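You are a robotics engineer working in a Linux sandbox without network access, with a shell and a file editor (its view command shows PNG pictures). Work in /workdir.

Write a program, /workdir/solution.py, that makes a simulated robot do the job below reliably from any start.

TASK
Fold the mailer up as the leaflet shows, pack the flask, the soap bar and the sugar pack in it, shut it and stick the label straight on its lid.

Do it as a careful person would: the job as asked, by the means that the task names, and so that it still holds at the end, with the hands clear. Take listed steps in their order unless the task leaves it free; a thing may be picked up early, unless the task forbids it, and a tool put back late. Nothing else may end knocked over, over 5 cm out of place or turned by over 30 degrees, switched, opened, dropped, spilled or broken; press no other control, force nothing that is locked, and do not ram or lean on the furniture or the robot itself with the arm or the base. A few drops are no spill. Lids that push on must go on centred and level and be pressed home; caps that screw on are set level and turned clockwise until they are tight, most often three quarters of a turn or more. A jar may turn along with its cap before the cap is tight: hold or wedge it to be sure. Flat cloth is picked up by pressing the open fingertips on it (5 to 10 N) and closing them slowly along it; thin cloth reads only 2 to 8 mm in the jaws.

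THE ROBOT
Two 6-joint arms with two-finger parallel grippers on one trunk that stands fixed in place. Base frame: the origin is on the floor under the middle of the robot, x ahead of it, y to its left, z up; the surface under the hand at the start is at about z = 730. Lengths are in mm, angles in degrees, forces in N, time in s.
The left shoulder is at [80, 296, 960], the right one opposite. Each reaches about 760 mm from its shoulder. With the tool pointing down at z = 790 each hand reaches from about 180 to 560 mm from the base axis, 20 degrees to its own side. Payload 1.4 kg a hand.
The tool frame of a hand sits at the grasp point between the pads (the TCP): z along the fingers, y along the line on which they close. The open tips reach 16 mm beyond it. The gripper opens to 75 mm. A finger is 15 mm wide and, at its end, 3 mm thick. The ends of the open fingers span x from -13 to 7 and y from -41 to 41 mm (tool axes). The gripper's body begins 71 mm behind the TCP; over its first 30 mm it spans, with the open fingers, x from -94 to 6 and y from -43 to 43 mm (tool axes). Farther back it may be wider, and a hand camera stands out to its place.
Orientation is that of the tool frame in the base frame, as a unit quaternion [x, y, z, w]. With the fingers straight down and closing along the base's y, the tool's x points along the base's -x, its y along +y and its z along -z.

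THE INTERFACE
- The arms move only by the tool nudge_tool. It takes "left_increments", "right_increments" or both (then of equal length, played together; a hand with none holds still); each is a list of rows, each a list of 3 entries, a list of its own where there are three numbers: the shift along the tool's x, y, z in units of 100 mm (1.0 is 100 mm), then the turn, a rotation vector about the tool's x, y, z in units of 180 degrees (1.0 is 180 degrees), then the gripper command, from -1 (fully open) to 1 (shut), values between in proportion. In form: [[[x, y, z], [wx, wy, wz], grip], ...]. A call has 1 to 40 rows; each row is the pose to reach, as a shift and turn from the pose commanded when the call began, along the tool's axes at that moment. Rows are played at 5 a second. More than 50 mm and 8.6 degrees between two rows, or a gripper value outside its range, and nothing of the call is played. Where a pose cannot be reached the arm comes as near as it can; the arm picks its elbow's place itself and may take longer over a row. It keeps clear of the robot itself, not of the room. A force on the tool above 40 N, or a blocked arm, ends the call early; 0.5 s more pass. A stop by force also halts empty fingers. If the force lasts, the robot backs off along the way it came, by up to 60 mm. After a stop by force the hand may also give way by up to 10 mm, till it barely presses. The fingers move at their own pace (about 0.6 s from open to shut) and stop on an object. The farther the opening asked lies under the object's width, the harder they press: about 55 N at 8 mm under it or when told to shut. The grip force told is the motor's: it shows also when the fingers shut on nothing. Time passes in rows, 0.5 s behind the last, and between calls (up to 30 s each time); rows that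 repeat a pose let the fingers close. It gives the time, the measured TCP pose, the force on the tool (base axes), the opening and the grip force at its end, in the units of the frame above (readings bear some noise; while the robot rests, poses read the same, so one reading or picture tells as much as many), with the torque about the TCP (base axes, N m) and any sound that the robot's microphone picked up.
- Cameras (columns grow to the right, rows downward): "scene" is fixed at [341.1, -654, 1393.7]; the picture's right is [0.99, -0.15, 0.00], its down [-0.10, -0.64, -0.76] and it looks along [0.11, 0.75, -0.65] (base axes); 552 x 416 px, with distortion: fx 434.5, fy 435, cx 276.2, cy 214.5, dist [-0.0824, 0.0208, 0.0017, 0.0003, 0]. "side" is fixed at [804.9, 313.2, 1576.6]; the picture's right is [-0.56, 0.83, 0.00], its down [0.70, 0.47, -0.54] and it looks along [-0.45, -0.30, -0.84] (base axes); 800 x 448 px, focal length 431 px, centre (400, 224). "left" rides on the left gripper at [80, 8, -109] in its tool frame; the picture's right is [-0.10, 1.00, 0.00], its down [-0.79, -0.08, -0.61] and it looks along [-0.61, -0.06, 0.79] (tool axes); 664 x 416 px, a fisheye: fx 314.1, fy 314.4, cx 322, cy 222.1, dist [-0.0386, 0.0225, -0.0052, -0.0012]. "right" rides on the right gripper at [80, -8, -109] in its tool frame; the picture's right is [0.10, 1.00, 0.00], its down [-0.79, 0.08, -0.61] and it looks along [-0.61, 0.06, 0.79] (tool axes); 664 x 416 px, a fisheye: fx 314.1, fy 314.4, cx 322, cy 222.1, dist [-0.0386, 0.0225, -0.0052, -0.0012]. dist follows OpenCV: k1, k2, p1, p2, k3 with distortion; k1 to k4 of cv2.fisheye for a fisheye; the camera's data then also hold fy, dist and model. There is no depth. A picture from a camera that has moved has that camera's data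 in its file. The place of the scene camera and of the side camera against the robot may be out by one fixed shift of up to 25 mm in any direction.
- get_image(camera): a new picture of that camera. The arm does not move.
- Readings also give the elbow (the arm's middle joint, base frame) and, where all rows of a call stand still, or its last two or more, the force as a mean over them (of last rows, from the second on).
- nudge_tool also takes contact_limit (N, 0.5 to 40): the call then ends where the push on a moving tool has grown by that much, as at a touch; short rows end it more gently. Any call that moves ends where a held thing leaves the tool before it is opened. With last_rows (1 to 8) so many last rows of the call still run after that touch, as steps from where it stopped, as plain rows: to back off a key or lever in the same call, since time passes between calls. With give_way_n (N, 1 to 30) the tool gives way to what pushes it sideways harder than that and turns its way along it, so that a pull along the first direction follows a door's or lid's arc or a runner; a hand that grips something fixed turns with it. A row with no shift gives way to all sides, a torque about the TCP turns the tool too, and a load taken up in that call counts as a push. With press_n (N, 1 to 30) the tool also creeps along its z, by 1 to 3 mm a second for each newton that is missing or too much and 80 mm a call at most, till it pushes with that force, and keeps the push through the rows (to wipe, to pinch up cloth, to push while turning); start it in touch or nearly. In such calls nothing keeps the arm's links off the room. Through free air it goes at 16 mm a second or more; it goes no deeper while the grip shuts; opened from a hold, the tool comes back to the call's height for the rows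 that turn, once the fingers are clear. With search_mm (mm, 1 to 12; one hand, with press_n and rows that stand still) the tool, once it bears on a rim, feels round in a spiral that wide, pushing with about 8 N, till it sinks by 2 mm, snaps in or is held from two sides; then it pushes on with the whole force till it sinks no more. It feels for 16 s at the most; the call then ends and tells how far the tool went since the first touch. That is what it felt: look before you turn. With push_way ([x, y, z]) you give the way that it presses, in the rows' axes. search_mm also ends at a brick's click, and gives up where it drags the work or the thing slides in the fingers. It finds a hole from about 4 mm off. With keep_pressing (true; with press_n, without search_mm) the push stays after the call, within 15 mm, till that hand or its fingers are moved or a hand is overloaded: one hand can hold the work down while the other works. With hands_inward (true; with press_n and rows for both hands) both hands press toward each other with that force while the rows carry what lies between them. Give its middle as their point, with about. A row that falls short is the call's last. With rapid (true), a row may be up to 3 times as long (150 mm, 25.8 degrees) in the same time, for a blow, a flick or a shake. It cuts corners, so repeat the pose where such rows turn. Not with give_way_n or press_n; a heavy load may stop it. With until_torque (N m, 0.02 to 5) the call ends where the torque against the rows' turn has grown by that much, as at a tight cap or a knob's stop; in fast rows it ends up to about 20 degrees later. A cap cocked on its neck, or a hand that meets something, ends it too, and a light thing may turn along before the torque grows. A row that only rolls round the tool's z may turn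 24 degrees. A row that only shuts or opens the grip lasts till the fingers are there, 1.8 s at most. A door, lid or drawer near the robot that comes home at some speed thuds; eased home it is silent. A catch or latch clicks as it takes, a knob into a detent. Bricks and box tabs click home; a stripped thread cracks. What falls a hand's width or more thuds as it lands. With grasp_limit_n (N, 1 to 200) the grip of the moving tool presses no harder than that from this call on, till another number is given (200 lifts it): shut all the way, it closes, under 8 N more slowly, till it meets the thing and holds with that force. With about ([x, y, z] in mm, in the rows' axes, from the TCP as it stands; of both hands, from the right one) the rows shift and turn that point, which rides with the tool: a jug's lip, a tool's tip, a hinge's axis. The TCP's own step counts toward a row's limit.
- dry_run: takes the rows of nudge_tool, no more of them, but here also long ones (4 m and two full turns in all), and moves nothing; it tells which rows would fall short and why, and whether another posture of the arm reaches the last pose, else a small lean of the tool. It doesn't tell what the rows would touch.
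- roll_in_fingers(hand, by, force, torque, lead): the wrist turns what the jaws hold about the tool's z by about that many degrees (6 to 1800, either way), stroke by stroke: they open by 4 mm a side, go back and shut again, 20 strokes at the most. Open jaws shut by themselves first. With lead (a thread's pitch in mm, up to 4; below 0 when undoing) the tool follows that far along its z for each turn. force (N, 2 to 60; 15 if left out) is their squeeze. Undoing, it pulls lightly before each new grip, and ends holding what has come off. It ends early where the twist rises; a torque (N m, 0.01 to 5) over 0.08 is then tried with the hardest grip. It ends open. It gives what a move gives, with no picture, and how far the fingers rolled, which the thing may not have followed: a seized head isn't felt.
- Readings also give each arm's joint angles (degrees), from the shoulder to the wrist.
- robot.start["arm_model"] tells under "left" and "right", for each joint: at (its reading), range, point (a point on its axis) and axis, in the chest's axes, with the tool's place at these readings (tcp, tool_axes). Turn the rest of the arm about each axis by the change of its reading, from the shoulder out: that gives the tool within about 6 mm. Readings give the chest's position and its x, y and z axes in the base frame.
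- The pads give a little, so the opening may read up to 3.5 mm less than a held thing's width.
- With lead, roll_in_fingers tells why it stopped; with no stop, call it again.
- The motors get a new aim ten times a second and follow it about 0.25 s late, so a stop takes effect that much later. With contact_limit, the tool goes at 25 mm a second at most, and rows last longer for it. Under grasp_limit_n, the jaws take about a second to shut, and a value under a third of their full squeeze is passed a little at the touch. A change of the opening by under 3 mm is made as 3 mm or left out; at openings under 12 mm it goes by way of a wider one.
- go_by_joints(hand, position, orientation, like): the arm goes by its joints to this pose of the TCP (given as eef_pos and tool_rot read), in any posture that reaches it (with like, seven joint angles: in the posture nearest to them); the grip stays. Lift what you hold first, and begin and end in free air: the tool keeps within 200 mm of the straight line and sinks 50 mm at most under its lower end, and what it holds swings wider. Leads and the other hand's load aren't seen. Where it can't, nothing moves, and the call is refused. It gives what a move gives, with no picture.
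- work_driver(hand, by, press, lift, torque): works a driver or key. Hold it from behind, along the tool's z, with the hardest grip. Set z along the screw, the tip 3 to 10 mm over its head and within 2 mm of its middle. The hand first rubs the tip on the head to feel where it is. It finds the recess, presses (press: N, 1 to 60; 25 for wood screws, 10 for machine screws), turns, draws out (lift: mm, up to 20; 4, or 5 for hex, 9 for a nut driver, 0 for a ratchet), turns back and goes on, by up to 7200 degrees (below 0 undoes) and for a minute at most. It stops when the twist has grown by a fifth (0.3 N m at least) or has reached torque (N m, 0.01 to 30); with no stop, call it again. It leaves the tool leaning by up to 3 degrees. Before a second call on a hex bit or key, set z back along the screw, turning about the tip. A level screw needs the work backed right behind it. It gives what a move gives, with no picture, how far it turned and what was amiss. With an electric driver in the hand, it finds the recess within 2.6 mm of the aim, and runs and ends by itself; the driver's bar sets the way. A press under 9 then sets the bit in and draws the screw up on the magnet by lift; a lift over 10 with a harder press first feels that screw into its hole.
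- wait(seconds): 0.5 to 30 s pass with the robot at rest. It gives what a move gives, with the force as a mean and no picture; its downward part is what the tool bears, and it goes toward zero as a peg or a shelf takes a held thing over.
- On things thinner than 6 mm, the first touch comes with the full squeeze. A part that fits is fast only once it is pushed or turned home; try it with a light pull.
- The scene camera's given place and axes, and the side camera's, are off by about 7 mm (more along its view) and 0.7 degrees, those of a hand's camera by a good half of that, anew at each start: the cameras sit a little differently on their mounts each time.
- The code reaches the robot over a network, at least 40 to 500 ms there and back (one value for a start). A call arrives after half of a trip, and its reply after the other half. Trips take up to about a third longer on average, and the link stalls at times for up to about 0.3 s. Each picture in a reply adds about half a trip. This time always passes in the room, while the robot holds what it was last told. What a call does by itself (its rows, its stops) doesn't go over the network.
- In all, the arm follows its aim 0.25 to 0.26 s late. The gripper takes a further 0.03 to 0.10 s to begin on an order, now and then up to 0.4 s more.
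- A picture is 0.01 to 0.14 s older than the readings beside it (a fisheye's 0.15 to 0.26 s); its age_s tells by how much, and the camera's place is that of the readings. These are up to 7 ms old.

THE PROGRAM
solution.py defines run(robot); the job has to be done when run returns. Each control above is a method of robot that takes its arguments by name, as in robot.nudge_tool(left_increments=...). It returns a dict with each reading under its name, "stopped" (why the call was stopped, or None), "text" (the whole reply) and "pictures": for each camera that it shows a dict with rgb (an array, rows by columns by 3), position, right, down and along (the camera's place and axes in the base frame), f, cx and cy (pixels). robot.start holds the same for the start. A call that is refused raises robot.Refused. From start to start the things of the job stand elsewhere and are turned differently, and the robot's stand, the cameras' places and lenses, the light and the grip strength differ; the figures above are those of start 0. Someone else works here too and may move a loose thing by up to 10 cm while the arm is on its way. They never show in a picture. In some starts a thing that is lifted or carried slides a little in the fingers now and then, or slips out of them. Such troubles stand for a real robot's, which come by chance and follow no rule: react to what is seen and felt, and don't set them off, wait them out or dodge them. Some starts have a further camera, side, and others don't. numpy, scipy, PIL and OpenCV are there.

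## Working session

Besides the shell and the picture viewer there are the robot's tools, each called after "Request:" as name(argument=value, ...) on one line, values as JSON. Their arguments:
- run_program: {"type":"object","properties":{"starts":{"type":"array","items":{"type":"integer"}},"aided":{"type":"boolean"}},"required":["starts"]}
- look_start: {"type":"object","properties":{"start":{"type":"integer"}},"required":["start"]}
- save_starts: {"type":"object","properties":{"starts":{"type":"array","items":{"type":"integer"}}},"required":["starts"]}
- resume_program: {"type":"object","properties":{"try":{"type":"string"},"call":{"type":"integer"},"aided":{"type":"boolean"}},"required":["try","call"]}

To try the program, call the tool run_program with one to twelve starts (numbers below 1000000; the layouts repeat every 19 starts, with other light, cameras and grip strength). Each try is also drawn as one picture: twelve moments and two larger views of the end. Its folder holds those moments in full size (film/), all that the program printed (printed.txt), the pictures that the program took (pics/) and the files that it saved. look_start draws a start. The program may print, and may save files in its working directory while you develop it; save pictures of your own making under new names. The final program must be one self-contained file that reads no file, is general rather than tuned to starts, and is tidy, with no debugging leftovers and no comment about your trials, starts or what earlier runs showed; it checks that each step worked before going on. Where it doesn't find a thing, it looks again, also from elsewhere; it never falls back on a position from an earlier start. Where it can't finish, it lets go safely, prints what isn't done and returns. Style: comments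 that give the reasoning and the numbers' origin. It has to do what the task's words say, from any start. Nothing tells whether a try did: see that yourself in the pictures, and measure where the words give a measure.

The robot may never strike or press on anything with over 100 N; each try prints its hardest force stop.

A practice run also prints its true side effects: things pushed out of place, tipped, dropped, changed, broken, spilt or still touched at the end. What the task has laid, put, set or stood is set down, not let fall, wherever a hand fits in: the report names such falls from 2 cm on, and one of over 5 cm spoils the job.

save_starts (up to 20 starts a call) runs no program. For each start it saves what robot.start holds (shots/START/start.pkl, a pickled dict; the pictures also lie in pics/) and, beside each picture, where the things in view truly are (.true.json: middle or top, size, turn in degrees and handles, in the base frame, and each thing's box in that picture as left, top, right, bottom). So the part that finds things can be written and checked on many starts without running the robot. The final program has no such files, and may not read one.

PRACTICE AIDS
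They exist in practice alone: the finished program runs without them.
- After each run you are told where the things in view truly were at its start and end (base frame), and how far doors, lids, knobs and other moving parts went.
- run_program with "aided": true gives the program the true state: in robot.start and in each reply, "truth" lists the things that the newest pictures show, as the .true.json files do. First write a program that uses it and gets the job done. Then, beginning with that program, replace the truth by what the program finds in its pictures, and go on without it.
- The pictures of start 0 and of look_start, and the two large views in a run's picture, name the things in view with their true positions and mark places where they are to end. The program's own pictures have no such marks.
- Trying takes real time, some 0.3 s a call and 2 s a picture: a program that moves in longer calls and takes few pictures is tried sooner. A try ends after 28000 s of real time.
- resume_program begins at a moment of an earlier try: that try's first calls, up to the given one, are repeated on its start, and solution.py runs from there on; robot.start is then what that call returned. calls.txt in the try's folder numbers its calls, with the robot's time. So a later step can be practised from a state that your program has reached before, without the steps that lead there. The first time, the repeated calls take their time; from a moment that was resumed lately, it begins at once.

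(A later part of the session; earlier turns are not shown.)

Request:
resume_program(try="007_start12", call=32, aided=true)

```text
start 12: the program ran to its end; ended at 207 s after 60 calls; force stops 0; side effects: po box is still touched; picture: runs/026_start12/film.png
truly, at the start (base frame, mm): mailer middle [333.0, 29.0, 731.0], turned -96.0 degrees; flask middle [311.0, 352.0, 740.0], turned 73.0 degrees; mailer inside top [337.0, 28.0, 733.0], turned -96.0 degrees; soap bar middle [614.0, 364.0, 740.0], turned 105.0 degrees; sugar pack middle [465.0, 290.0, 740.0], turned -25.0 degrees; label middle [519.0, -341.0, 805.0], turned -88.0 degrees; mailer left inner wall middle [355.0, 231.0, 731.0], turned to 0.0 degrees (shut 90.0, open 0.0); mailer right front ear middle [231.0, -87.0, 731.0], turned to -0.0 degrees (shut 90.0, open 0.0); mailer right outer wall middle [318.0, -106.0, 731.0], turned to -0.0 degrees (shut 90.0, open 0.0); mailer front wall middle [243.0, 38.0, 731.0], turned to 0.0 degrees (shut 90.0, open 0.0); mailer left wall top middle [351.0, 197.0, 731.0], turned to 0.0 degrees (shut 90.0, open 0.0); mailer right wall top middle [315.0, -140.0, 731.0], turned to 0.0 degrees (shut 90.0, open 0.0); mailer right inner wall middle [311.0, -174.0, 731.0], turned to 0.0 degrees (shut 90.0, open 0.0); mailer left outer wall middle [347.0, 163.0, 731.0], turned to -0.0 degrees (shut 90.0, open 0.0); mailer right back ear middle [408.0, -106.0, 731.0], turned to 0.0 degrees (shut 90.0, open 0.0); mailer back wall middle [423.0, 19.0, 731.0], turned to -0.0 degrees (shut 90.0, open 0.0)
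truly, at the end (base frame, mm): mailer middle [338.0, 30.0, 731.0], turned -99.0 degrees; flask middle [311.0, 352.0, 740.0], turned 73.0 degrees; mailer inside top [342.0, 30.0, 733.0], turned -99.0 degrees; soap bar middle [614.0, 364.0, 740.0], turned 105.0 degrees; sugar pack middle [465.0, 290.0, 740.0], turned -25.0 degrees; label middle [519.0, -341.0, 805.0], turned -88.0 degrees; mailer right outer wall middle [318.0, -103.0, 731.0], turned to 0.0 degrees (shut 90.0, open 0.0); mailer right back ear middle [407.0, -108.0, 732.0], turned to 0.0 degrees (shut 90.0, open 0.0); mailer right wall top middle [312.0, -137.0, 732.0], turned to -0.0 degrees (shut 90.0, open 0.0); mailer back wall middle [428.0, 17.0, 731.0], turned to 0.0 degrees (shut 90.0, open 0.0); mailer right inner wall middle [307.0, -171.0, 732.0], turned to -0.0 degrees (shut 90.0, open 0.0); mailer left outer wall middle [358.0, 164.0, 732.0], turned to -0.0 degrees (shut 90.0, open 0.0); mailer right front ear middle [231.0, -81.0, 732.0], turned to 0.0 degrees (shut 90.0, open 0.0); mailer left front ear middle [269.0, 169.0, 732.0], turned to -0.0 degrees (shut 90.0, open 0.0); mailer front wall middle [249.0, 44.0, 732.0], turned to 0.0 degrees (shut 90.0, open 0.0); mailer left wall top middle [363.0, 198.0, 732.0], turned to -0.0 degrees (shut 90.0, open 0.0)
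truly, parts that move: mailer left inner wall turns from 90 (shut) to 0 (open) degrees: 0 at the start, 0 to 0 on the way, 0 at the end; mailer right front ear turns from 90 (shut) to 0 (open) degrees: -0 at the start, -0 to -0 on the way, 0 at the end; mailer right outer wall turns from 90 (shut) to 0 (open) degrees: -0 at the start, -0 to -0 on the way, 0 at the end; mailer front wall turns from 90 (shut) to 0 (open) degrees: 0 at the start, 0 to 0 on the way, 0 at the end; mailer left wall top turns from 90 (shut) to 0 (open) degrees: 0 at the start, 0 to 0 on the way, -0 at the end; mailer right wall top turns from 90 (shut) to 0 (open) degrees: 0 at the start, 0 to 0 on the way, -0 at the end; mailer right inner wall turns from 90 (shut) to 0 (open) degrees: 0 at the start, 0 to 0 on the way, -0 at the end; mailer left outer wall turns from 90 (shut) to 0 (open) degrees: -0 at the start, -0 to -0 on the way, -0 at the end
```

```bash
cd /workdir && cut -c1-260 runs/026_start12/log.txt
```

```text
[40] in [ -73.5 -122.2   -0.5] [-3.5 -0.2  1.9] M[333.0, 29.0, 731.0] -96.0 t0 
[42] 8 [-62.5 -94.3  11.3] [-1.5  0.4 -3.8] M[338.0, 30.0, 731.0] -99.0 t0 
[44] 16 [-64.6 -92.3  18.7] [-5.   4.4  2.2] M[338.0, 30.0, 731.0] -99.0 t0 
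[46] 25 [-65.8 -89.2  25.4] [-4.7  4.3  0.6] M[338.0, 30.0, 731.0] -99.0 t0 
[48] 35 [-66.2 -83.4  33. ] [-5.7  2.8  1. ] M[338.0, 30.0, 731.0] -99.0 t0 
[50] 45 [-66.4 -74.   39.1] [-5.7  3.9  1.6] M[338.0, 30.0, 731.0] -99.0 t0 
[54] free [ -73.6 -126.8   42.8] [ 4.4 -2.5 -2. ] M[338.0, 30.0, 731.0] -99.0 t0 
[58] 90 [-75.1 -59.3  49.9] [-5.9  4.1  0.9] M[338.0, 30.0, 731.0] -99.0 t0 
[61] 130 [-76.4 -28.7  40. ] [-5.   2.6  1.4] M[338.0, 30.0, 731.0] -99.0 t0 
[61] MARK 130
[63] 145 [-75.  -20.6  25.7] [-4.8  3.7  1.3] M[338.0, 30.0, 731.0] -99.0 t0 
[65] 160 [-75.3 -15.3  12.7] [-5.7  2.6  2. ] M[338.0, 30.0, 731.0] -99.0 t0 
[67] 170 [-76.5 -15.    3.4] [-3.6  3.5  2.4] M[338.0, 30.0, 731.0] -99.0 t0 
[70] 180 [-75.8 -14.4   2.6] [-6.   4.6  9.6] M[338.0, 30.0, 731.0] -99.0 t0 
[75] free [-72.  -82.6  93.2] [-0.3  2.1 -3.2] M[338.0, 30.0, 731.0] -99.0 t0 
[77] later [-72.  -82.6  93.2] [-0.3  2.1 -3.2] M[338.0, 30.0, 731.0] -99.0 t0 
[77] MARK stand
[80] ('back', 70) [-73.5 -74.3  52.5] [ 4.5 -3.8 -1.6] M[338.0, 30.0, 731.0] -99.0 t0 
[82] free [-74.4 -19.8  89.5] [-1.9  0.3 -2.8] M[338.0, 30.0, 731.0] -99.0 t0 
[85] ('back', 50) [-73.8 -88.7  43.5] [ 5.3 -4.5 -1.5] M[338.0, 30.0, 731.0] -99.0 t0 
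[87] free [-73.9 -21.2  89.7] [-1.3  0.2 -2.9] M[338.0, 30.0, 731.0] -99.0 t0 
[90] ('back', 25) [ -75.4 -102.8   23.9] [ 1.2 -1.   2.8] M[338.0, 30.0, 731.0] -99.0 t0 
[92] free [-73.2 -21.3  90.5] [-2.6  0.5 -3. ] M[338.0, 30.0, 731.0] -99.0 t0 
[92] MARK end
```

```bash
cd /workdir && python3 - <<'EOF'
s=open('exp/common.py').read()
s=s.replace("def hold(b, h, M, p, R, via=None, force=15):","def hold(b, h, M, p, R, via=None, force=20, opening=40):").replace("hand_at(M, [*p, 25], R), opening=0)","hand_at(M, [*p, 25], R), opening=opening)")
open('exp/common.py','w').write(s)
s=open('exp/p10.py').read()
s=s.replace("(75, 35), RH","(45, 30), RH")
s=s.replace("def T(ln, Y, Z, o=75): return hand_at(M, [-75, Y, Z], rot('x', ln) @ R, [0, sgn * o / 2, 16])",
"P = [25, 0]\n    def T(ln, Y, Z, o=75): return hand_at(M, [P[0], Y, Z], rot('x', ln) @ rot('y', -P[1]) @ R, [0, sgn * o / 2, 16])")
s=s.replace("    b.go('left', T(8, -131, 4), speed=8)\n","    P[:] = -65, 30\n    b.go('left', T(8, -131, 40), T(8, -131, 7), speed=8)\n")
s=s.replace("for t in (8, 16, 25, 35, 45):","for t in (8, 16, 25, 35):").replace("arc(45, 63.5, -10)","arc(35, 63.5, -6)").replace("arc(30, 80, 0)","arc(25, 76, 0)")
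s=s.replace("T(8, -59 - 64 * c, 64 * s - 13)","T(8, -59 - 64 * c, max(64 * s - 13, 6))")
open('exp/p10.py','w').write(s)
EOF
python3 tools/build.py p10 7 cal && python3 tools/mock.py
```

```text
resume 007_start12 call 32
mock ok, calls 58
```

Request:
resume_program(try="007_start12", call=32, aided=true)

```text
start 12: the program ran to its end; ended at 98 s after 4 calls; force stops 0; side effects: po box is still touched; picture: runs/027_start12/film.png
truly, at the start (base frame, mm): mailer middle [333.0, 29.0, 731.0], turned -96.0 degrees; flask middle [311.0, 352.0, 740.0], turned 73.0 degrees; mailer inside top [337.0, 28.0, 733.0], turned -96.0 degrees; soap bar middle [614.0, 364.0, 740.0], turned 105.0 degrees; sugar pack middle [465.0, 290.0, 740.0], turned -25.0 degrees; label middle [519.0, -341.0, 805.0], turned -88.0 degrees; mailer left inner wall middle [355.0, 231.0, 731.0], turned to 0.0 degrees (shut 90.0, open 0.0); mailer right front ear middle [231.0, -87.0, 731.0], turned to -0.0 degrees (shut 90.0, open 0.0); mailer right outer wall middle [318.0, -106.0, 731.0], turned to -0.0 degrees (shut 90.0, open 0.0); mailer front wall middle [243.0, 38.0, 731.0], turned to 0.0 degrees (shut 90.0, open 0.0); mailer left wall top middle [351.0, 197.0, 731.0], turned to 0.0 degrees (shut 90.0, open 0.0); mailer right wall top middle [315.0, -140.0, 731.0], turned to 0.0 degrees (shut 90.0, open 0.0); mailer right inner wall middle [311.0, -174.0, 731.0], turned to 0.0 degrees (shut 90.0, open 0.0); mailer left outer wall middle [347.0, 163.0, 731.0], turned to -0.0 degrees (shut 90.0, open 0.0); mailer right back ear middle [408.0, -106.0, 731.0], turned to 0.0 degrees (shut 90.0, open 0.0); mailer back wall middle [423.0, 19.0, 731.0], turned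 to -0.0 degrees (shut 90.0, open 0.0)
truly, at the end (base frame, mm): mailer middle [333.0, 29.0, 731.0], turned -96.0 degrees; flask middle [311.0, 352.0, 740.0], turned 73.0 degrees; mailer inside top [337.0, 28.0, 733.0], turned -96.0 degrees; soap bar middle [614.0, 364.0, 740.0], turned 105.0 degrees; sugar pack middle [465.0, 290.0, 740.0], turned -25.0 degrees; label middle [519.0, -341.0, 805.0], turned -88.0 degrees; mailer back wall middle [423.0, 19.0, 731.0], turned to 0.0 degrees (shut 90.0, open 0.0); mailer right outer wall middle [319.0, -105.0, 731.0], turned to 0.0 degrees (shut 90.0, open 0.0); mailer right back ear middle [408.0, -106.0, 732.0], turned to 0.0 degrees (shut 90.0, open 0.0); mailer front wall middle [243.0, 38.0, 732.0], turned to 0.0 degrees (shut 90.0, open 0.0); mailer right wall top middle [315.0, -140.0, 732.0], turned to -0.0 degrees (shut 90.0, open 0.0); mailer left front ear middle [258.0, 164.0, 732.0], turned to 0.0 degrees (shut 90.0, open 0.0); mailer right front ear middle [231.0, -87.0, 732.0], turned to 0.0 degrees (shut 90.0, open 0.0); mailer right inner wall middle [311.0, -174.0, 732.0], turned to -0.0 degrees (shut 90.0, open 0.0); mailer left outer wall middle [347.0, 163.0, 732.0], turned to 0.0 degrees (shut 90.0, open 0.0); mailer lid middle [511.0, 10.0, 731.0], turned to 0.0 degrees (shut 90.0, open 0.0)
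truly, parts that move: mailer left inner wall turns from 90 (shut) to 0 (open) degrees: 0 at the start, 0 to 0 on the way, 0 at the end; mailer right front ear turns from 90 (shut) to 0 (open) degrees: -0 at the start, -0 to -0 on the way, 0 at the end; mailer right outer wall turns from 90 (shut) to 0 (open) degrees: -0 at the start, -0 to -0 on the way, 0 at the end; mailer front wall turns from 90 (shut) to 0 (open) degrees: 0 at the start, 0 to 0 on the way, 0 at the end; mailer left wall top turns from 90 (shut) to 0 (open) degrees: 0 at the start, 0 to 0 on the way, 0 at the end; mailer right wall top turns from 90 (shut) to 0 (open) degrees: 0 at the start, 0 to 0 on the way, -0 at the end; mailer right inner wall turns from 90 (shut) to 0 (open) degrees: 0 at the start, 0 to 0 on the way, -0 at the end; mailer left outer wall turns from 90 (shut) to 0 (open) degrees: -0 at the start, -0 to -0 on the way, 0 at the end
```

```bash
cd /workdir && cut -c1-260 runs/027_start12/log.txt
```

```text
[36] ODD None ['left hand out of reach, approached as far as the arm can: row 19 (row 19: the arm would meet the other arm; short by 17.0 mm and 5.0 degrees)']
[36]   File "solution.py", line 768, in experiment
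    b.go('left', pose([330, 250, 900], ori(-20, 0)), T(8, -131, 50), opening=75)
  File "solution.py", line 667, in call
    if s.strict and name != 'dry_run' and 'out of reach' in r['text']: raise RuntimeError('guard')
RuntimeError: guard
[36] MARK end
```

```bash
cd /workdir && cat tools/carve.py exp/g1.py; python3 tools/carve.py 2>&1 | tail; ls -la v
```

```text
import sys; sys.path.insert(0,'/workdir/tools')
from lib import *
L=log(9); b=bot_from(7,'cal'); ims=[]
for i,(n,k,r,ex) in enumerate(L):
    if n=='get_image' and k['camera']=='left':
        set_state(b,L[-1][3] if 0 else ex); b.tracker.x=L[-1][3]['x'].copy()
        for h in HANDS: b.arms[h].errors=b.tracker.x[b.tracker.block[h]]
        p=b.picture('left',r['pictures']['left']); b.tracker.observe('left',p)
        T=b.arms['right'].true_pose(); e=apply(inv(T),p.T[:3,3])
        # draw on the tool plane that faces the camera best
        A,Z=np.meshgrid(np.arange(-120,100,.5),np.arange(-150,30,.5))
        if abs(e[1])>abs(e[0]): G=np.stack([A,A*0+np.sign(e[1])*b.arms['right'].opening*0,Z],-1); nm='xz'
        else: G=np.stack([A*0,A,Z],-1); nm='yz'
        ims.append((p,T,e,len(ims)<10))
        print(i,e,p.fit[:2])
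pickle.dump([(dict(rgb=p.rgb,f=p.f[0],fy=p.f[1],cx=p.c[0],cy=p.c[1],dist=p.dist,model=p.model,position=[0,0,0],right=[1,0,0],down=[0,1,0],along=[0,0,1]),inv(T)@p.T,o) for p,T,e,o in ims],open('v/carve.pkl','wb'))
out=[]
for op in (True,False):
    x,y,z=np.arange(-110,30,1.),np.arange(-80,80,1.),np.arange(-110,26,1.)
    G=np.stack(np.meshgrid(x,y,z,indexing='ij'),-1).astype(np.float32); votes=np.zeros(G.shape[:3])
    for p,T,e,o in ims:
        if o!=op: continue
        f=cv2.GaussianBlur(p.colour,(3,3),0); bg=((f[...,0]-f[...,2])>12)|(f[...,1]>95)
        uv,ok=p.project(G.reshape(-1,3),inv(T)@p.T); uv=np.clip(uv.round().astype(int),0,p.size-1)
        votes+=(bg[uv[:,1],uv[:,0]]&ok).reshape(votes.shape)
    V=votes<1
    for ax in (1,0):
        im=cv2.resize((255-np.minimum(V.sum(ax).T*6,200)-55*V.any(ax).T).astype(np.uint8),None,fx=3,fy=3,interpolation=0); out.append(np.dstack([im]*3))
    for zz in (16,14,12,8,4,0,-5,-10,-20,-30,-40,-50,-60,-70,-80):
        S=V[:,:,np.argmin(abs(z-zz))]
        if S.any(): print(op,zz,'x',x[S.any(1)][[0,-1]],'y',y[S.any(0)][[0,-1]])
save(np.vstack([sheet(out,4),sheet([cv2.resize(ims[i][0].rgb[::-1,::-1][130:,150:520],(480,371)) for i in (0,4,15,19)],4)]))
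def experiment(d):
    b = d.restore(); d.strict = False
    def dry(tag, Ls, Rs, o=0):
        kw = {}
        if Ls: kw['left_increments'] = rows_to(b, 'left', Ls, o)
        if Rs: kw['right_increments'] = rows_to(b, 'right', Rs, o)
        d.say(tag); d.dry_run(**kw)
    for o in (0, 75):
        L = pose([380, 60, 760], ori(-40, 0)); 
        Rs = [pose([380, y, 760], ori(40, 0)) for y in (-300, -200, -150, -100, -50, 0, -300, 30)]
        dry(('down', o), [L] * len(Rs), Rs, o)
    L = pose([380, 60, 760], ori(-90, 30)); Rs = [pose([380, y, 760], ori(90, 30)) for y in (-200, -100, -50, 0, 50)]
    dry('lean30', [L] * len(Rs), Rs)
    L = pose([380, 60, 760], ori(-60, 50)); Rs = [pose([380, y, 760], ori(60, 50)) for y in (-200, -100, -50, 0, 50)]
    dry('lean50', [L] * len(Rs), Rs)
    dry('body', None, [pose([x, -100, 760], ori(60, 0)) for x in (350, 250, 200, 150, 100)])
False 0 x [-18.   6.] y [-4.  5.]
False -5 x [-22.   6.] y [-5.  7.]
False -10 x [-28.   6.] y [-7.  9.]
False -20 x [-38.   7.] y [-11.  13.]
False -30 x [-48.   8.] y [-17.  18.]
False -40 x [-60.   7.] y [-22.  24.]
False -50 x [-82.   8.] y [-25.  27.]
False -60 x [-94.   8.] y [-33.  35.]
False -70 x [-94.   8.] y [-41.  37.]
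False -80 x [-89.   3.] y [-39.  42.]
total 32976
drwxr-xr-x  2 agent agent     4096 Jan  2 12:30 .
drwxr-xr-x 10 agent agent     4096 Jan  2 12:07 ..
-rw-r--r--  1 agent agent  1031185 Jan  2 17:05 a.png
-rw-r--r--  1 agent agent  5031970 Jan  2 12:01 all_scene.png
-rw-r--r--  1 agent agent  4085567 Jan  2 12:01 all_side.png
-rw-r--r--  1 agent agent  2003681 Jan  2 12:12 b.png
-rw-r--r--  1 agent agent    18660 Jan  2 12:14 caldata.pkl
-rw-r--r--  1 agent agent 16582195 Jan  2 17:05 carve.pkl
-rw-r--r--  1 agent agent    11109 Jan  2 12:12 poses.pkl
-rw-r--r--  1 agent agent  1100892 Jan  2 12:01 s0_left.png
-rw-r--r--  1 agent agent  1201602 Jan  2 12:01 s0_right.png
-rw-r--r--  1 agent agent   997204 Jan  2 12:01 s0_scene.png
-rw-r--r--  1 agent agent  1674604 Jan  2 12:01 s0_side.png
```

View /workdir/v/a.png

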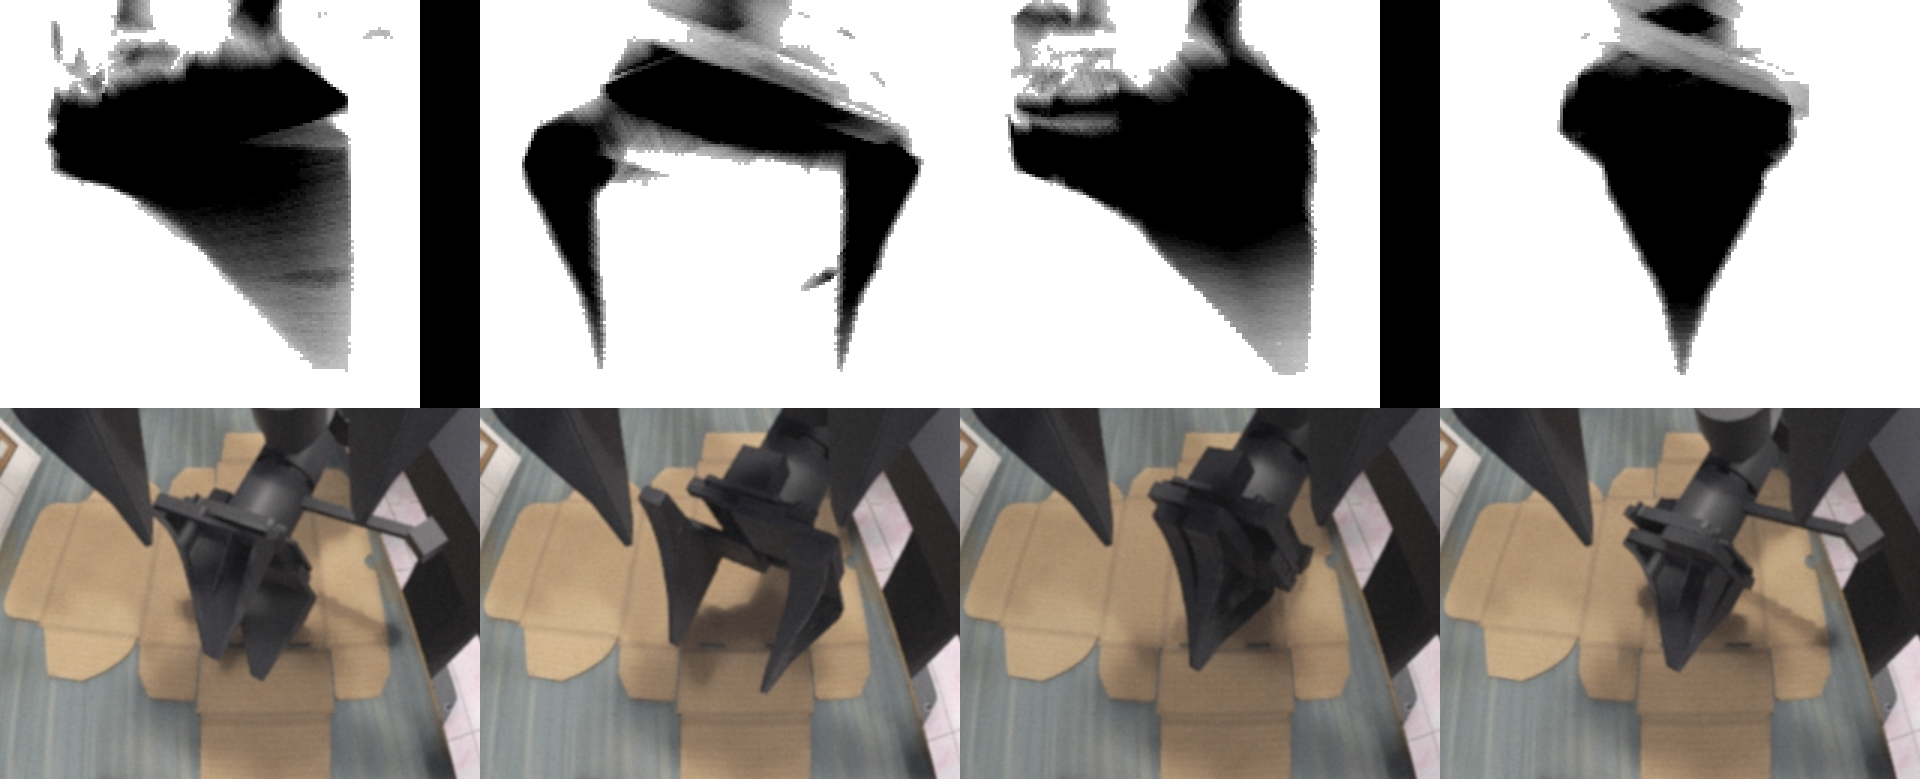

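```bash
cd /workdir && cat > exp/g2.py <<'EOF'
def experiment(d):
    import re
    b = d.restore(); d.strict = False; rng = np.random.default_rng(1); out = []
    def rnd(h, p):
        a = b.arms[h]
        for _ in range(100):
            az = np.degrees(np.arctan2(p[1] - a.point[0][1], p[0] - 60))
            R = ori(az + rng.uniform(-60, 60), rng.uniform(-20, 55), rng.uniform(-30, 30), rng.uniform(-100, 100))
            q, miss = a.solve(pose(p, R), a.told, a.read_pose)
            if miss < 0.5 and abs(q[5]) < 105: return pose(p, R), q
    def ask(kind, Ls, Rs, o):
        kw = {h + '_increments': rows_to(b, h, P, w) for h, P, w in (('left', Ls, o[0]), ('right', Rs, o[1])) if P}
        try: t = d.r.dry_run(**kw)['text']
        except d.Refused as e: t = 'REFUSED ' + str(e)
        out.append((kind, Ls, Rs, o, t))
    for k in range(260):
        c = np.array([rng.uniform(330, 450), rng.uniform(-60, 60), 780])
        A = rnd('left', c + [rng.uniform(-80, 80), 0, rng.uniform(-30, 70)])[0]; B = rnd('right', c + [rng.uniform(-80, 80), -10, rng.uniform(-30, 70)])[0]
        ask('hands', [pose([0, 170, 0]) @ A, A], [pose([0, -170, 0]) @ B, B], rng.choice([0, 75], 2))
    for k in range(100):
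        h = HANDS[k % 2]; s = 1 - 2 * (k % 2)
        A = rnd(h, np.array([380, s * rng.uniform(-50, 130), rng.uniform(745, 860)]))[0]
        P = [pose([20, 0, 0]) @ A, pose([-230, 0, 0]) @ A]
        ask('body', P if s > 0 else None, P if s < 0 else None, [rng.choice([0, 75])] * 2)
    pickle.dump(out, open('guard.pkl', 'wb'))
EOF
python3 tools/build.py g2 7 cal; python3 - <<'EOF'
import sys; sys.path.insert(0,'/workdir/tools')
from lib import *
b=bot_from(7,'cal'); a=b.arms['left']; T,p,ax=a.chain(np.array([0,30,90,60,90,0.])); print(apply(inv(T),p), ax@T[:3,:3], a.range, a.at, apply(inv(a.home),a.point), a.point[0])
EOF
```

```text
resume 007_start12 call 32
[[ 350.14    0.01  -41.25]
 [ 330.16    0.03  -82.15]
 [ 198.11    0.02 -310.81]
 [ -44.      0.03 -240.32]
 [ -83.58    0.03 -166.24]
 [ -44.04   -0.01 -131.02]] [[-0. -0.  1.]
 [-0.  1.  0.]
 [-0.  1.  0.]
 [-0.  1.  0.]
 [-1. -0.  0.]
 [-0.  0. -1.]] [[-148.  173.]
 [ -88.  118.]
 [   2.  175.]
 [ -88.   88.]
 [   2.  178.]
 [-118.  118.]] [-7.71 21.54 87.3  71.18 90.06 -7.92] [[ 320.5   -50.91   24.01]
 [ 300.73  -48.1   -16.9 ]
 [ 204.8   -34.5  -262.53]
 [ -43.98    0.1  -240.32]
 [ -83.2     5.47 -166.24]
 [ -44.04   -0.01 -131.02]] [ 60.  299.9 919. ]
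```

Request:
resume_program(try="007_start12", call=32)

```text
start 12: the program ran to its end; ended at 264 s after 360 calls; force stops 0; side effects: none; picture: runs/028_start12/film.png
truly, at the start (base frame, mm): mailer middle [333.0, 29.0, 731.0], turned -96.0 degrees; flask middle [311.0, 352.0, 740.0], turned 73.0 degrees; mailer inside top [337.0, 28.0, 733.0], turned -96.0 degrees; soap bar middle [614.0, 364.0, 740.0], turned 105.0 degrees; sugar pack middle [465.0, 290.0, 740.0], turned -25.0 degrees; label middle [519.0, -341.0, 805.0], turned -88.0 degrees; mailer left inner wall middle [355.0, 231.0, 731.0], turned to 0.0 degrees (shut 90.0, open 0.0); mailer right front ear middle [231.0, -87.0, 731.0], turned to -0.0 degrees (shut 90.0, open 0.0); mailer right outer wall middle [318.0, -106.0, 731.0], turned to -0.0 degrees (shut 90.0, open 0.0); mailer front wall middle [243.0, 38.0, 731.0], turned to 0.0 degrees (shut 90.0, open 0.0); mailer left wall top middle [351.0, 197.0, 731.0], turned to 0.0 degrees (shut 90.0, open 0.0); mailer right wall top middle [315.0, -140.0, 731.0], turned to 0.0 degrees (shut 90.0, open 0.0); mailer right inner wall middle [311.0, -174.0, 731.0], turned to 0.0 degrees (shut 90.0, open 0.0); mailer left outer wall middle [347.0, 163.0, 731.0], turned to -0.0 degrees (shut 90.0, open 0.0); mailer right back ear middle [408.0, -106.0, 731.0], turned to 0.0 degrees (shut 90.0, open 0.0); mailer back wall middle [423.0, 19.0, 731.0], turned to -0.0 degrees (shut 90.0, open 0.0)
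truly, at the end (base frame, mm): mailer middle [333.0, 29.0, 731.0], turned -96.0 degrees; flask middle [311.0, 352.0, 740.0], turned 73.0 degrees; mailer inside top [337.0, 28.0, 733.0], turned -96.0 degrees; soap bar middle [614.0, 364.0, 740.0], turned 105.0 degrees; sugar pack middle [465.0, 290.0, 740.0], turned -25.0 degrees; label middle [519.0, -341.0, 805.0], turned -88.0 degrees; mailer left inner wall middle [355.0, 231.0, 731.0], turned to 0.0 degrees (shut 90.0, open 0.0); mailer left wall top middle [351.0, 197.0, 731.0], turned to 0.0 degrees (shut 90.0, open 0.0); mailer right inner wall middle [311.0, -174.0, 731.0], turned to 0.0 degrees (shut 90.0, open 0.0); mailer left front ear middle [258.0, 163.0, 731.0], turned to -0.0 degrees (shut 90.0, open 0.0); mailer left outer wall middle [347.0, 163.0, 731.0], turned to -0.0 degrees (shut 90.0, open 0.0); mailer right wall top middle [315.0, -140.0, 731.0], turned to 0.0 degrees (shut 90.0, open 0.0); label feeder middle [578.0, -338.0, 767.0], turned -88.0 degrees; mailer left back ear middle [435.0, 144.0, 731.0], turned to 0.0 degrees (shut 90.0, open 0.0); mailer right outer wall middle [318.0, -106.0, 731.0], turned to -0.0 degrees (shut 90.0, open 0.0); mailer right back ear middle [408.0, -106.0, 731.0], turned to 0.0 degrees (shut 90.0, open 0.0)
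truly, parts that move: mailer left inner wall turns from 90 (shut) to 0 (open) degrees: 0 at the start, 0 to 0 on the way, 0 at the end; mailer right front ear turns from 90 (shut) to 0 (open) degrees: -0 at the start, -0 to -0 on the way, -0 at the end; mailer right outer wall turns from 90 (shut) to 0 (open) degrees: -0 at the start, -0 to -0 on the way, -0 at the end; mailer front wall turns from 90 (shut) to 0 (open) degrees: 0 at the start, 0 to 0 on the way, 0 at the end; mailer left wall top turns from 90 (shut) to 0 (open) degrees: 0 at the start, 0 to 0 on the way, 0 at the end; mailer right wall top turns from 90 (shut) to 0 (open) degrees: 0 at the start, 0 to 0 on the way, 0 at the end; mailer right inner wall turns from 90 (shut) to 0 (open) degrees: 0 at the start, 0 to 0 on the way, 0 at the end; mailer left outer wall turns from 90 (shut) to 0 (open) degrees: -0 at the start, -0 to -0 on the way, -0 at the end
```

```bash
cd /workdir && python3 - <<'EOF'
import pickle,re,collections
g=pickle.load(open('runs/028_start12/guard.pkl','rb'))
c=collections.Counter(re.sub(r'[\d.]+ (mm|deg)','N',t)[:260] for *_,t in g)
for k,v in c.most_common(9): print(v,repr(k))
print([t for *_,t in g[:3]])
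EOF
```

```text
123 'left hand would fall short: row 2 (row 2: the arm would meet the other arm; short by N and Nrees; another posture of the arm reaches the last pose)\nright hand would fall short: row 2 (row 2: the arm would meet the other arm; short by N and Nrees; another postu'
99 'every row is in reach'
50 "right hand would fall short: row 2 (row 2: the arm would meet the robot's body; short by N and Nrees; no clear posture reaches the last pose from here)"
49 "left hand would fall short: row 2 (row 2: the arm would meet the robot's body; short by N and Nrees; no clear posture reaches the last pose from here)"
14 'left hand would fall short: row 2 (row 2: the arm would meet the other arm; short by N and Nrees; another posture of the arm reaches the last pose)'
3 'left hand would fall short: row 2 (row 2: the arm would meet the other arm; short by N and Nrees; another posture of the arm reaches the last pose)\nright hand would fall short: row 1, 2 (row 1: joint 6 at its end (1 is at the shoulder); short by N and Nrees; a'
2 'right hand would fall short: row 2 (row 2: the arm would meet the other arm; short by N and Nrees; another posture of the arm reaches the last pose)'
1 "right hand would fall short: row 1, 2 (row 1: the arm would meet the robot's body; short by N and Nrees; no clear posture reaches the last pose from here; it does with the tool turned by [-1.0, 13.0, -7.0] degrees about the base axes)"
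1 "right hand would fall short: row 1, 2 (row 1: the arm would meet the robot's body; short by N and Nrees; no clear posture reaches the last pose from here; it does with the tool turned by [-13.0, 7.0, -3.0] degrees about the base axes)"
['left hand would fall short: row 2 (row 2: the arm would meet the other arm; short by 65.0 mm and 0.0 degrees; another posture of the arm reaches the last pose)\nright hand would fall short: row 2 (row 2: the arm would meet the other arm; short by 65.0 mm and 0.0 degrees; another posture of the arm reaches the last pose)', 'every row is in reach', 'every row is in reach']
```

```bash
cd /workdir && cat > src/shape.py <<'EOF'


# ---------------------------------------------------------------- the room that an arm takes

def lattice(corners, step):
    """Points all over the skin of the solid whose eight corners are given, as a 2 x 2 x 2 array."""
    corners = np.reshape(corners, (2, 2, 2, 3)).astype(float)
    counts = [int(np.linalg.norm(np.diff(corners, axis=k), axis=-1).max() / step) + 2 for k in range(3)]
    u, v, w = [np.c_[1 - t, t] for t in (np.linspace(0, 1, n) for n in counts)]
    points = np.einsum('ai,bj,ck,ijkd->abcd', u, v, w, corners)
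    skin = np.ones(counts, bool)
    skin[1:-1, 1:-1, 1:-1] = False
    return points[skin]


def slab(a, b, step):
    """The solid between two rectangles, each given as z, x from, x to, y from, y to."""
    return lattice([[x, y, z] for z, x0, x1, y0, y1 in (a, b) for x in (x0, x1) for y in (y0, y1)], step)


# Tool axes, mm; one finger with its pad at y = 0. Taken from the hands' pictures of each other.
FINGER = np.vstack([slab((16, -6, 6, 0, 2.5), (-2, -20, 6, 0, 5.5), 3),
                    slab((-2, -20, 6, 0, 5.5), (-36, -55, 7, 0, 19), 5),
                    slab((-36, -55, 7, 0, 19), (-55, -90, 7, 0, 27), 7)])
PALM = slab((-60, -94, 6, -40, 40), (-85, -94, 6, -43, 43), 9)


def rod(a, b, radius):
    n = int(np.linalg.norm(np.subtract(a, b)) / max(radius / 2, 4)) + 2
    return np.linspace([*a, radius], [*b, radius], n)


def balls(arm, q, opening, T=None):
    """The arm as balls (x, y, z, radius); T moves it so that the tool lies there."""
    tool, p, _ = arm.chain(q)
    eye = arm.lens[:3, 3]
    fingers = [(FINGER + [0, opening / 2, 0]) * [1, side, 1] for side in (-1, 1)]
    hand = np.vstack([np.pad(np.vstack([*fingers, PALM]), ((0, 0), (0, 1))),
                      rod([-44, 0, -100], [-44, 0, -170], 30), rod([-20, 0, -125], eye + [0, 0, -14], 6),
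                      rod(eye + [5, 0, -7], eye + [8, 0, -11], 16)])
    hand[:, :3] = apply(tool, hand[:, :3])
    wrist = apply(tool, [-44, 0, -166])
    fore = p[3] + unit(p[2] - p[3]) * 20
    links = np.vstack([hand, rod(wrist, p[4], 32), rod(p[4], p[3], 32), rod(fore, p[2], 36), rod(p[2], p[1], 45)])
    if T is not None:
        links[:, :3] = apply(T @ inv(tool), links[:, :3])
    return links


def distance(a, b):
    """The least gap between two sets of balls."""
    return (cdist(a[:, :3], b[:, :3]) - a[:, 3:] - b[:, 3]).min()
EOF
sed -i 's/^from scipy.spatial.transform import Rotation/from scipy.spatial.distance import cdist\nfrom scipy.spatial.transform import Rotation/' src/base.py
echo "base cam model arm shape track bot" > src/ORDER
cat > tools/guard.py <<'EOF'
import sys,re; sys.path.insert(0,'/workdir/tools')
from lib import *
b=bot_from(7,'cal'); g=pickle.load(open('/workdir/runs/028_start12/guard.pkl','rb'))
def B(h,T,o):
    a=b.arms[h]; q=a.solve(T,a.told,a.read_pose)[0]; return balls(a,q,o),a.read_pose(q)
res=[];free=[];body=[]
for kind,Ls,Rs,o,t in g:
    if 'row 1' in t: continue
    m={h:float(x) for h,x in re.findall(r'(left|right) hand would.*?short by ([\d.]+) mm',t)}
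    if kind=='hands':
        (l,Tl),(r,Tr)=B('left',between(Ls[1],Ls[0],m.get('left',0)/170),o[0]),B('right',between(Rs[1],Rs[0],m.get('right',0)/170),o[1])
        D=cdist(l[:,:3],r[:,:3])-l[:,3:]-r[:,3]; i,j=np.unravel_index(D.argmin(),D.shape)
        (res if m else free).append((D.min(),apply(inv(Tl),l[i,:3]).round(),l[i,3],apply(inv(Tr),r[j,:3]).round(),r[j,3],o))
    else:
        h='left' if Ls else 'right'; P=Ls or Rs
        l,T=B(h,between(P[1],P[0],m.get(h,0)/250),o[0]); v=l[(l[:,2]-l[:,3]<895)&(abs(l[:,1])<230)]; i=(v[:,0]-v[:,3]).argmin()
        body.append((v[i,0]-v[i,3],v[i,1],v[i,2],v[i,3]))
print(np.percentile([r[0] for r in res],[0,5,25,50,75,95,100]),np.percentile([r[0] for r in free],[0,5,25]))
res.sort(key=lambda r:-r[0])
for r in res[:14]: print(round(r[0]),*r[1:])
body=np.array(body); print(np.percentile(body[:,0],[0,5,25,50,75,95,100])); print(body[np.argsort(body[:,2])][::4].round().T)
EOF
python3 tools/guard.py
```

```text
[-28.55 -23.54  -2.54   2.17  18.27  33.25  74.61] [-51.97 -35.22 -10.18]
75 [ -60.  -36. -166.] 32.0 [-27.  40. -60.] 0.0 [75  0]
51 [ -54.   38. -166.] 32.0 [-69.  43. -85.] 0.0 [0 0]
44 [-94. -43. -85.] 0.0 [-45.  -8. -27.] 0.0 [0 0]
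43 [ -83.    7. -166.] 32.0 [-94.  43. -85.] 0.0 [75  0]
41 [ -60.  -36. -166.] 32.0 [ -83.   -0. -166.] 32.0 [75  0]
39 [ -77.   22. -166.] 32.0 [ -70.   -3. -191.] 32.0 [75 75]
34 [ -83.   -3. -166.] 32.0 [ -68.   31. -166.] 32.0 [0 0]
33 [ -77.  -22. -166.] 32.0 [-27.  43. -85.] 0.0 [ 0 75]
32 [ -78.  -20. -166.] 32.0 [-94. -43. -85.] 0.0 [0 0]
32 [-48. -64. -55.] 0.0 [ -44.   40. -166.] 32.0 [75 75]
31 [ -60.   36. -166.] 32.0 [-94.  43. -85.] 0.0 [0 0]
30 [-69. -42. -77.] 0.0 [ -58.  -37. -166.] 32.0 [ 0 75]
30 [ -80.  -17. -166.] 32.0 [  7.  65. -55.] 0.0 [ 0 75]
29 [ -83.    4. -166.] 32.0 [ -72.   27. -166.] 32.0 [ 0 75]
[ 61.26  93.54 149.96 161.35 165.2  183.67 193.41]
[[ 155.  166.  163.  186.  166.  164.  159.  171.  161.  165.  163.  157.  149.  152.  135.  104.  193.  167.  157.  161.   61.  126.  103.  103.  143.]
 [ -48.  172.  -81.   83.  -60.   79.   22.  -22.  -25.   19.  -74.  -21. -214.   22.   -8. -140.   71. -139. -107.  -52.  -34. -204.  160.  -34.   90.]
 [ 765.  801.  807.  821.  829.  838.  844.  848.  850.  854.  856.  863.  869.  872.  873.  879.  887.  891.  894.  895.  898.  903.  907.  910.  923.]
 [   0.   16.    0.    0.    0.   16.    0.    0.   16.   16.    0.   16.   16.    0.    0.   16.    0.    0.    0.    0.   16.   32.   16.   16.   32.]]
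```

```bash
cd /workdir && cat >> tools/guard.py <<'EOF'
print('low'); [print(round(r[0]),*r[1:]) for r in res[-14:]]
free.sort(key=lambda r:r[0]); print('free'); [print(round(r[0]),*r[1:]) for r in free[:24:2]]
EOF
python3 tools/guard.py | sed -n '/low/,$p'
```

```text
low
-12 [ -44.    0. -114.] 30.0 [-8. 40. 14.] 0.0 [75 75]
-13 [-61.   8. -60.] 0.0 [  86.   -8. -117.] 16.0 [75  0]
-13 [  86.    9. -117.] 16.0 [ -44.    0. -114.] 30.0 [75 75]
-18 [-84. -26. -52.] 0.0 [ -44.   -0. -100.] 30.0 [0 0]
-19 [-90.  58. -55.] 0.0 [ -44.    0. -114.] 30.0 [75 75]
-20 [-94.  -8. -60.] 0.0 [ -44.    0. -114.] 30.0 [75  0]
-23 [  0.  64. -55.] 0.0 [ -44.    0. -100.] 30.0 [75 75]
-25 [-90. -14. -55.] 0.0 [ -44.    0. -114.] 30.0 [ 0 75]
-27 [-61. -58. -39.] 0.0 [ -44.    0. -100.] 30.0 [75  0]
-27 [-72. -49. -46.] 0.0 [ -44.    0. -100.] 30.0 [75  0]
-27 [-83.  44. -55.] 0.0 [ -44.    0. -100.] 30.0 [75 75]
-28 [  86.    9. -117.] 16.0 [  89.   -8. -121.] 16.0 [0 0]
-28 [-90. -37. -55.] 0.0 [ -44.    0. -114.] 30.0 [75  0]
-29 [-90. -64. -55.] 0.0 [ -44.   -0. -128.] 30.0 [75  0]
free
-52 [   0.   35. -336.] 36.0 [ -13.    2. -239.] 36.0 [75 75]
-42 [   2.   28. -235.] 36.0 [ -73.   15. -219.] 32.0 [0 0]
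-40 [ -52.   32. -178.] 32.0 [ -36.   30. -252.] 36.0 [0 0]
-33 [ -44.    0. -114.] 30.0 [  89.   -8. -121.] 16.0 [75  0]
-33 [ -29.   31. -218.] 32.0 [   5.  -13. -281.] 36.0 [75 75]
-30 [  42.    6. -124.] 6.0 [ -44.    0. -128.] 30.0 [0 0]
-27 [ -44.   -0. -100.] 30.0 [ -4.  23. -46.] 0.0 [75  0]
-23 [ -44.   -0. -142.] 30.0 [-84.  63. -52.] 0.0 [75 75]
-22 [ -44.    0. -100.] 30.0 [  58.   -6. -124.] 6.0 [0 0]
-21 [ -44.    0. -100.] 30.0 [  54.   -6. -124.] 6.0 [75 75]
-13 [-94.   8. -60.] 0.0 [ -44.    0. -128.] 30.0 [75 75]
-11 [ -2.   9. -85.] 0.0 [  86.   -8. -117.] 16.0 [75  0]
```

```bash
cd /workdir && python3 - <<'EOF'
s=open('src/shape.py').read()
s=s.replace("rod(wrist, p[4], 32), rod(p[4], p[3], 32)","rod(wrist, p[4] + unit(p[4] - wrist) * 8, 42), rod(p[4], p[3], 34)")
open('src/shape.py','w').write(s)
EOF
python3 tools/guard.py | head -9
```

```text
[-28.55 -24.83 -10.95  -2.47   4.26  15.34  58.91] [-63.8  -35.94 -11.28]
59 [ -64.  -43. -166.] 42.0 [-36.  40. -60.] 0.0 [75  0]
35 [ -56.   46. -166.] 42.0 [-77.  43. -85.] 0.0 [0 0]
27 [ -91.   -3. -166.] 42.0 [-94.  40. -60.] 0.0 [0 0]
25 [ -91.    9. -166.] 42.0 [-94.  43. -85.] 0.0 [75  0]
19 [ -74.  -11. -166.] 42.0 [ -87.  -19. -166.] 42.0 [0 0]
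17 [ -92.   -2. -166.] 42.0 [ -52.  -47. -166.] 42.0 [75 75]
16 [ -46.   31. -233.] 34.0 [ 141.   77. -258.] 36.0 [ 0 75]
15 [-48. -64. -55.] 0.0 [ -44.   48. -166.] 42.0 [75 75]
```

```bash
cd /workdir && python3 - <<'EOF'
s=open('tools/mock.py').read()
s=s.replace("g['MOCK']=True","""g['MOCK']=True
send=g['Bot'].send
def line():
    import inspect
    return [f.lineno for f in inspect.stack() if f.filename=='solution.py' and f.function not in('go','move','send')][:3]
def checked(s,commands,openings,**k):
    worst={}
    n=len(next(iter(commands.values())))
    for i in list(range(0,n,2))+[n-1]:
        B={}
        for h,a in s.arms.items():
            q=s.planned[h][min(i,len(s.planned[h])-1)] if h in commands else a.goal
            B[h]=g['balls'](a,q,openings[h][i] if h in commands else a.opening,a.true_pose(q,0))
        v={'arms':g['distance'](B['left'][::3],B['right'][::3])-35}
        for h in commands:
            x=B[h]; v['plat '+h]=np.min(np.maximum(x[:,0]-x[:,3]-175,x[:,2]-x[:,3]-905)[x[:,0]>-999][:-14])
            nf=2*len(g['FINGER']); v['table '+h]=np.min(x[nf:,2]-x[nf:,3])-740
        for kk,x in v.items(): worst[kk]=min(worst.get(kk,1e9),x)
    bad={kk:round(x) for kk,x in worst.items() if x<0}
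    if bad: print('call',d.n,line(),bad)
    return send(s,commands,openings,**k)
g['Bot'].send=checked""")
open('tools/mock.py','w').write(s)
s=open('src/bot.py').read()
s=s.replace("        commands = {}\n        for hand, qs","        commands = {}\n        self.planned = joints\n        for hand, qs")
open('src/bot.py','w').write(s)
EOF
python3 tools/build.py p10 7 cal && python3 tools/mock.py; grep -n "^def experiment" solution.py
```

```text
resume 007_start12 call 32
call 35 [822] {'arms': -29, 'plat left': -12}
call 36 [823] {'arms': -12, 'plat left': -12}
call 37 [824] {'arms': -18, 'plat left': -9}
call 38 [824] {'arms': -18, 'plat left': -4}
call 40 [826] {'arms': -24, 'plat left': -3}
call 42 [826] {'arms': -29}
call 44 [826] {'arms': -40}
call 46 [826] {'arms': -56}
call 48 [827] {'arms': -56}
call 49 [827] {'arms': -42}
call 52 [829] {'arms': -23, 'plat left': -2}
call 61 [836] {'arms': 0}
call 63 [836] {'arms': -1}
call 65 [836] {'arms': -1}
call 68 [837] {'arms': -1}
call 69 [838] {'arms': -1}
mock ok, calls 58
809:def experiment(d):
```

```bash
cd /workdir && python3 - <<'EOF'
s=open('exp/p10.py').read()
s=s.replace("    hold(b, 'right', M, (45, 30), RH, [pose([330, -300, 900], ori(60, 10))])","    R1 = rot('x', -25) @ axes(lean(180, 25), [1, 0, 0])\n    hold(b, 'right', M, (-22, 50), R1, [pose([330, -300, 900], ori(60, 10))], opening=0)")
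s=s.replace("P = [25, 0]","P = [-25, 0]")
s=s.replace("    P[:] = -65, 30\n","    b.go('left', T(8, -131, 80), hand_at(M, [-150, -80, 120], R)); unhold(b, 'right', M, (-22, 50), R1); hold(b, 'right', M, (60, 25), RH, opening=50)\n    P[:] = -70, 30\n")
open('exp/p10.py','w').write(s)
EOF
python3 tools/build.py p10 7 cal && python3 tools/mock.py
```

```text
resume 007_start12 call 32
call 35 [823] {'plat left': -7}
call 36 [824] {'plat left': -7}
call 37 [825] {'plat left': -4}
call 46 [827] {'arms': -4}
call 48 [828] {'arms': -4}
call 52 [829] {'plat left': -7}
call 58 [831] {'plat left': -2}
mock ok, calls 64
```

Request:
resume_program(try="007_start12", call=32, aided=true)

```text
start 12: the program ran to its end; ended at 99 s after 4 calls; force stops 0; side effects: po box is still touched; picture: runs/029_start12/film.png
truly, at the start (base frame, mm): mailer middle [333.0, 29.0, 731.0], turned -96.0 degrees; flask middle [311.0, 352.0, 740.0], turned 73.0 degrees; mailer inside top [337.0, 28.0, 733.0], turned -96.0 degrees; soap bar middle [614.0, 364.0, 740.0], turned 105.0 degrees; sugar pack middle [465.0, 290.0, 740.0], turned -25.0 degrees; label middle [519.0, -341.0, 805.0], turned -88.0 degrees; mailer left inner wall middle [355.0, 231.0, 731.0], turned to 0.0 degrees (shut 90.0, open 0.0); mailer right front ear middle [231.0, -87.0, 731.0], turned to -0.0 degrees (shut 90.0, open 0.0); mailer right outer wall middle [318.0, -106.0, 731.0], turned to -0.0 degrees (shut 90.0, open 0.0); mailer front wall middle [243.0, 38.0, 731.0], turned to 0.0 degrees (shut 90.0, open 0.0); mailer left wall top middle [351.0, 197.0, 731.0], turned to 0.0 degrees (shut 90.0, open 0.0); mailer right wall top middle [315.0, -140.0, 731.0], turned to 0.0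 degrees (shut 90.0, open 0.0); mailer right inner wall middle [311.0, -174.0, 731.0], turned to 0.0 degrees (shut 90.0, open 0.0); mailer left outer wall middle [347.0, 163.0, 731.0], turned to -0.0 degrees (shut 90.0, open 0.0); mailer right back ear middle [408.0, -106.0, 731.0], turned to 0.0 degrees (shut 90.0, open 0.0); mailer back wall middle [423.0, 19.0, 731.0], turned to -0.0 degrees (shut 90.0, open 0.0)
truly, at the end (base frame, mm): mailer middle [333.0, 29.0, 732.0], turned -96.0 degrees; flask middle [311.0, 352.0, 740.0], turned 73.0 degrees; mailer inside top [337.0, 28.0, 733.0], turned -96.0 degrees; soap bar middle [614.0, 364.0, 740.0], turned 105.0 degrees; sugar pack middle [465.0, 290.0, 740.0], turned -25.0 degrees; label middle [519.0, -341.0, 805.0], turned -88.0 degrees; mailer back wall middle [423.0, 19.0, 731.0], turned to 0.0 degrees (shut 90.0, open 0.0); mailer front wall middle [243.0, 38.0, 732.0], turned to -0.0 degrees (shut 90.0, open 0.0); mailer left front ear middle [258.0, 163.0, 732.0], turned to -0.0 degrees (shut 90.0, open 0.0); mailer left back ear middle [435.0, 144.0, 731.0], turned to 0.0 degrees (shut 90.0, open 0.0); mailer lid middle [511.0, 9.0, 731.0], turned to -0.0 degrees (shut 90.0, open 0.0); mailer left outer wall middle [347.0, 163.0, 732.0], turned to 0.0 degrees (shut 90.0, open 0.0); mailer right back ear middle [408.0, -106.0, 731.0], turned to 0.0 degrees (shut 90.0, open 0.0); mailer left lid wing middle [524.0, 124.0, 731.0], turned to 0.0 degrees (shut 90.0, open 0.0); mailer right outer wall middle [318.0, -106.0, 732.0], turned to 0.0 degrees (shut 90.0, open 0.0); mailer left wall top middle [351.0, 197.0, 732.0], turned to -0.0 degrees (shut 90.0, open 0.0)
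truly, parts that move: mailer left inner wall turns from 90 (shut) to 0 (open) degrees: 0 at the start, 0 to 0 on the way, 0 at the end; mailer right front ear turns from 90 (shut) to 0 (open) degrees: -0 at the start, -0 to -0 on the way, -0 at the end; mailer right outer wall turns from 90 (shut) to 0 (open) degrees: -0 at the start, -0 to -0 on the way, 0 at the end; mailer front wall turns from 90 (shut) to 0 (open) degrees: 0 at the start, 0 to 0 on the way, -0 at the end; mailer left wall top turns from 90 (shut) to 0 (open) degrees: 0 at the start, 0 to 0 on the way, -0 at the end; mailer right wall top turns from 90 (shut) to 0 (open) degrees: 0 at the start, 0 to 0 on the way, 0 at the end; mailer right inner wall turns from 90 (shut) to 0 (open) degrees: 0 at the start, 0 to 0 on the way, 0 at the end; mailer left outer wall turns from 90 (shut) to 0 (open) degrees: -0 at the start, -0 to -0 on the way, 0 at the end
```

```bash
cd /workdir && cut -c1-260 runs/029_start12/log.txt
```

```text
[36] ODD None ['left hand out of reach, approached as far as the arm can: row 21 (row 21: the arm would meet the other arm; short by 15.0 mm and 4.0 degrees)']
[36]   File "solution.py", line 823, in experiment
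    b.go('left', pose([330, 250, 900], ori(-20, 0)), T(8, -131, 50), opening=75)
  File "solution.py", line 721, in call
    if s.strict and name != 'dry_run' and 'out of reach' in r['text']: raise RuntimeError('guard')
RuntimeError: guard
[36] MARK end
```

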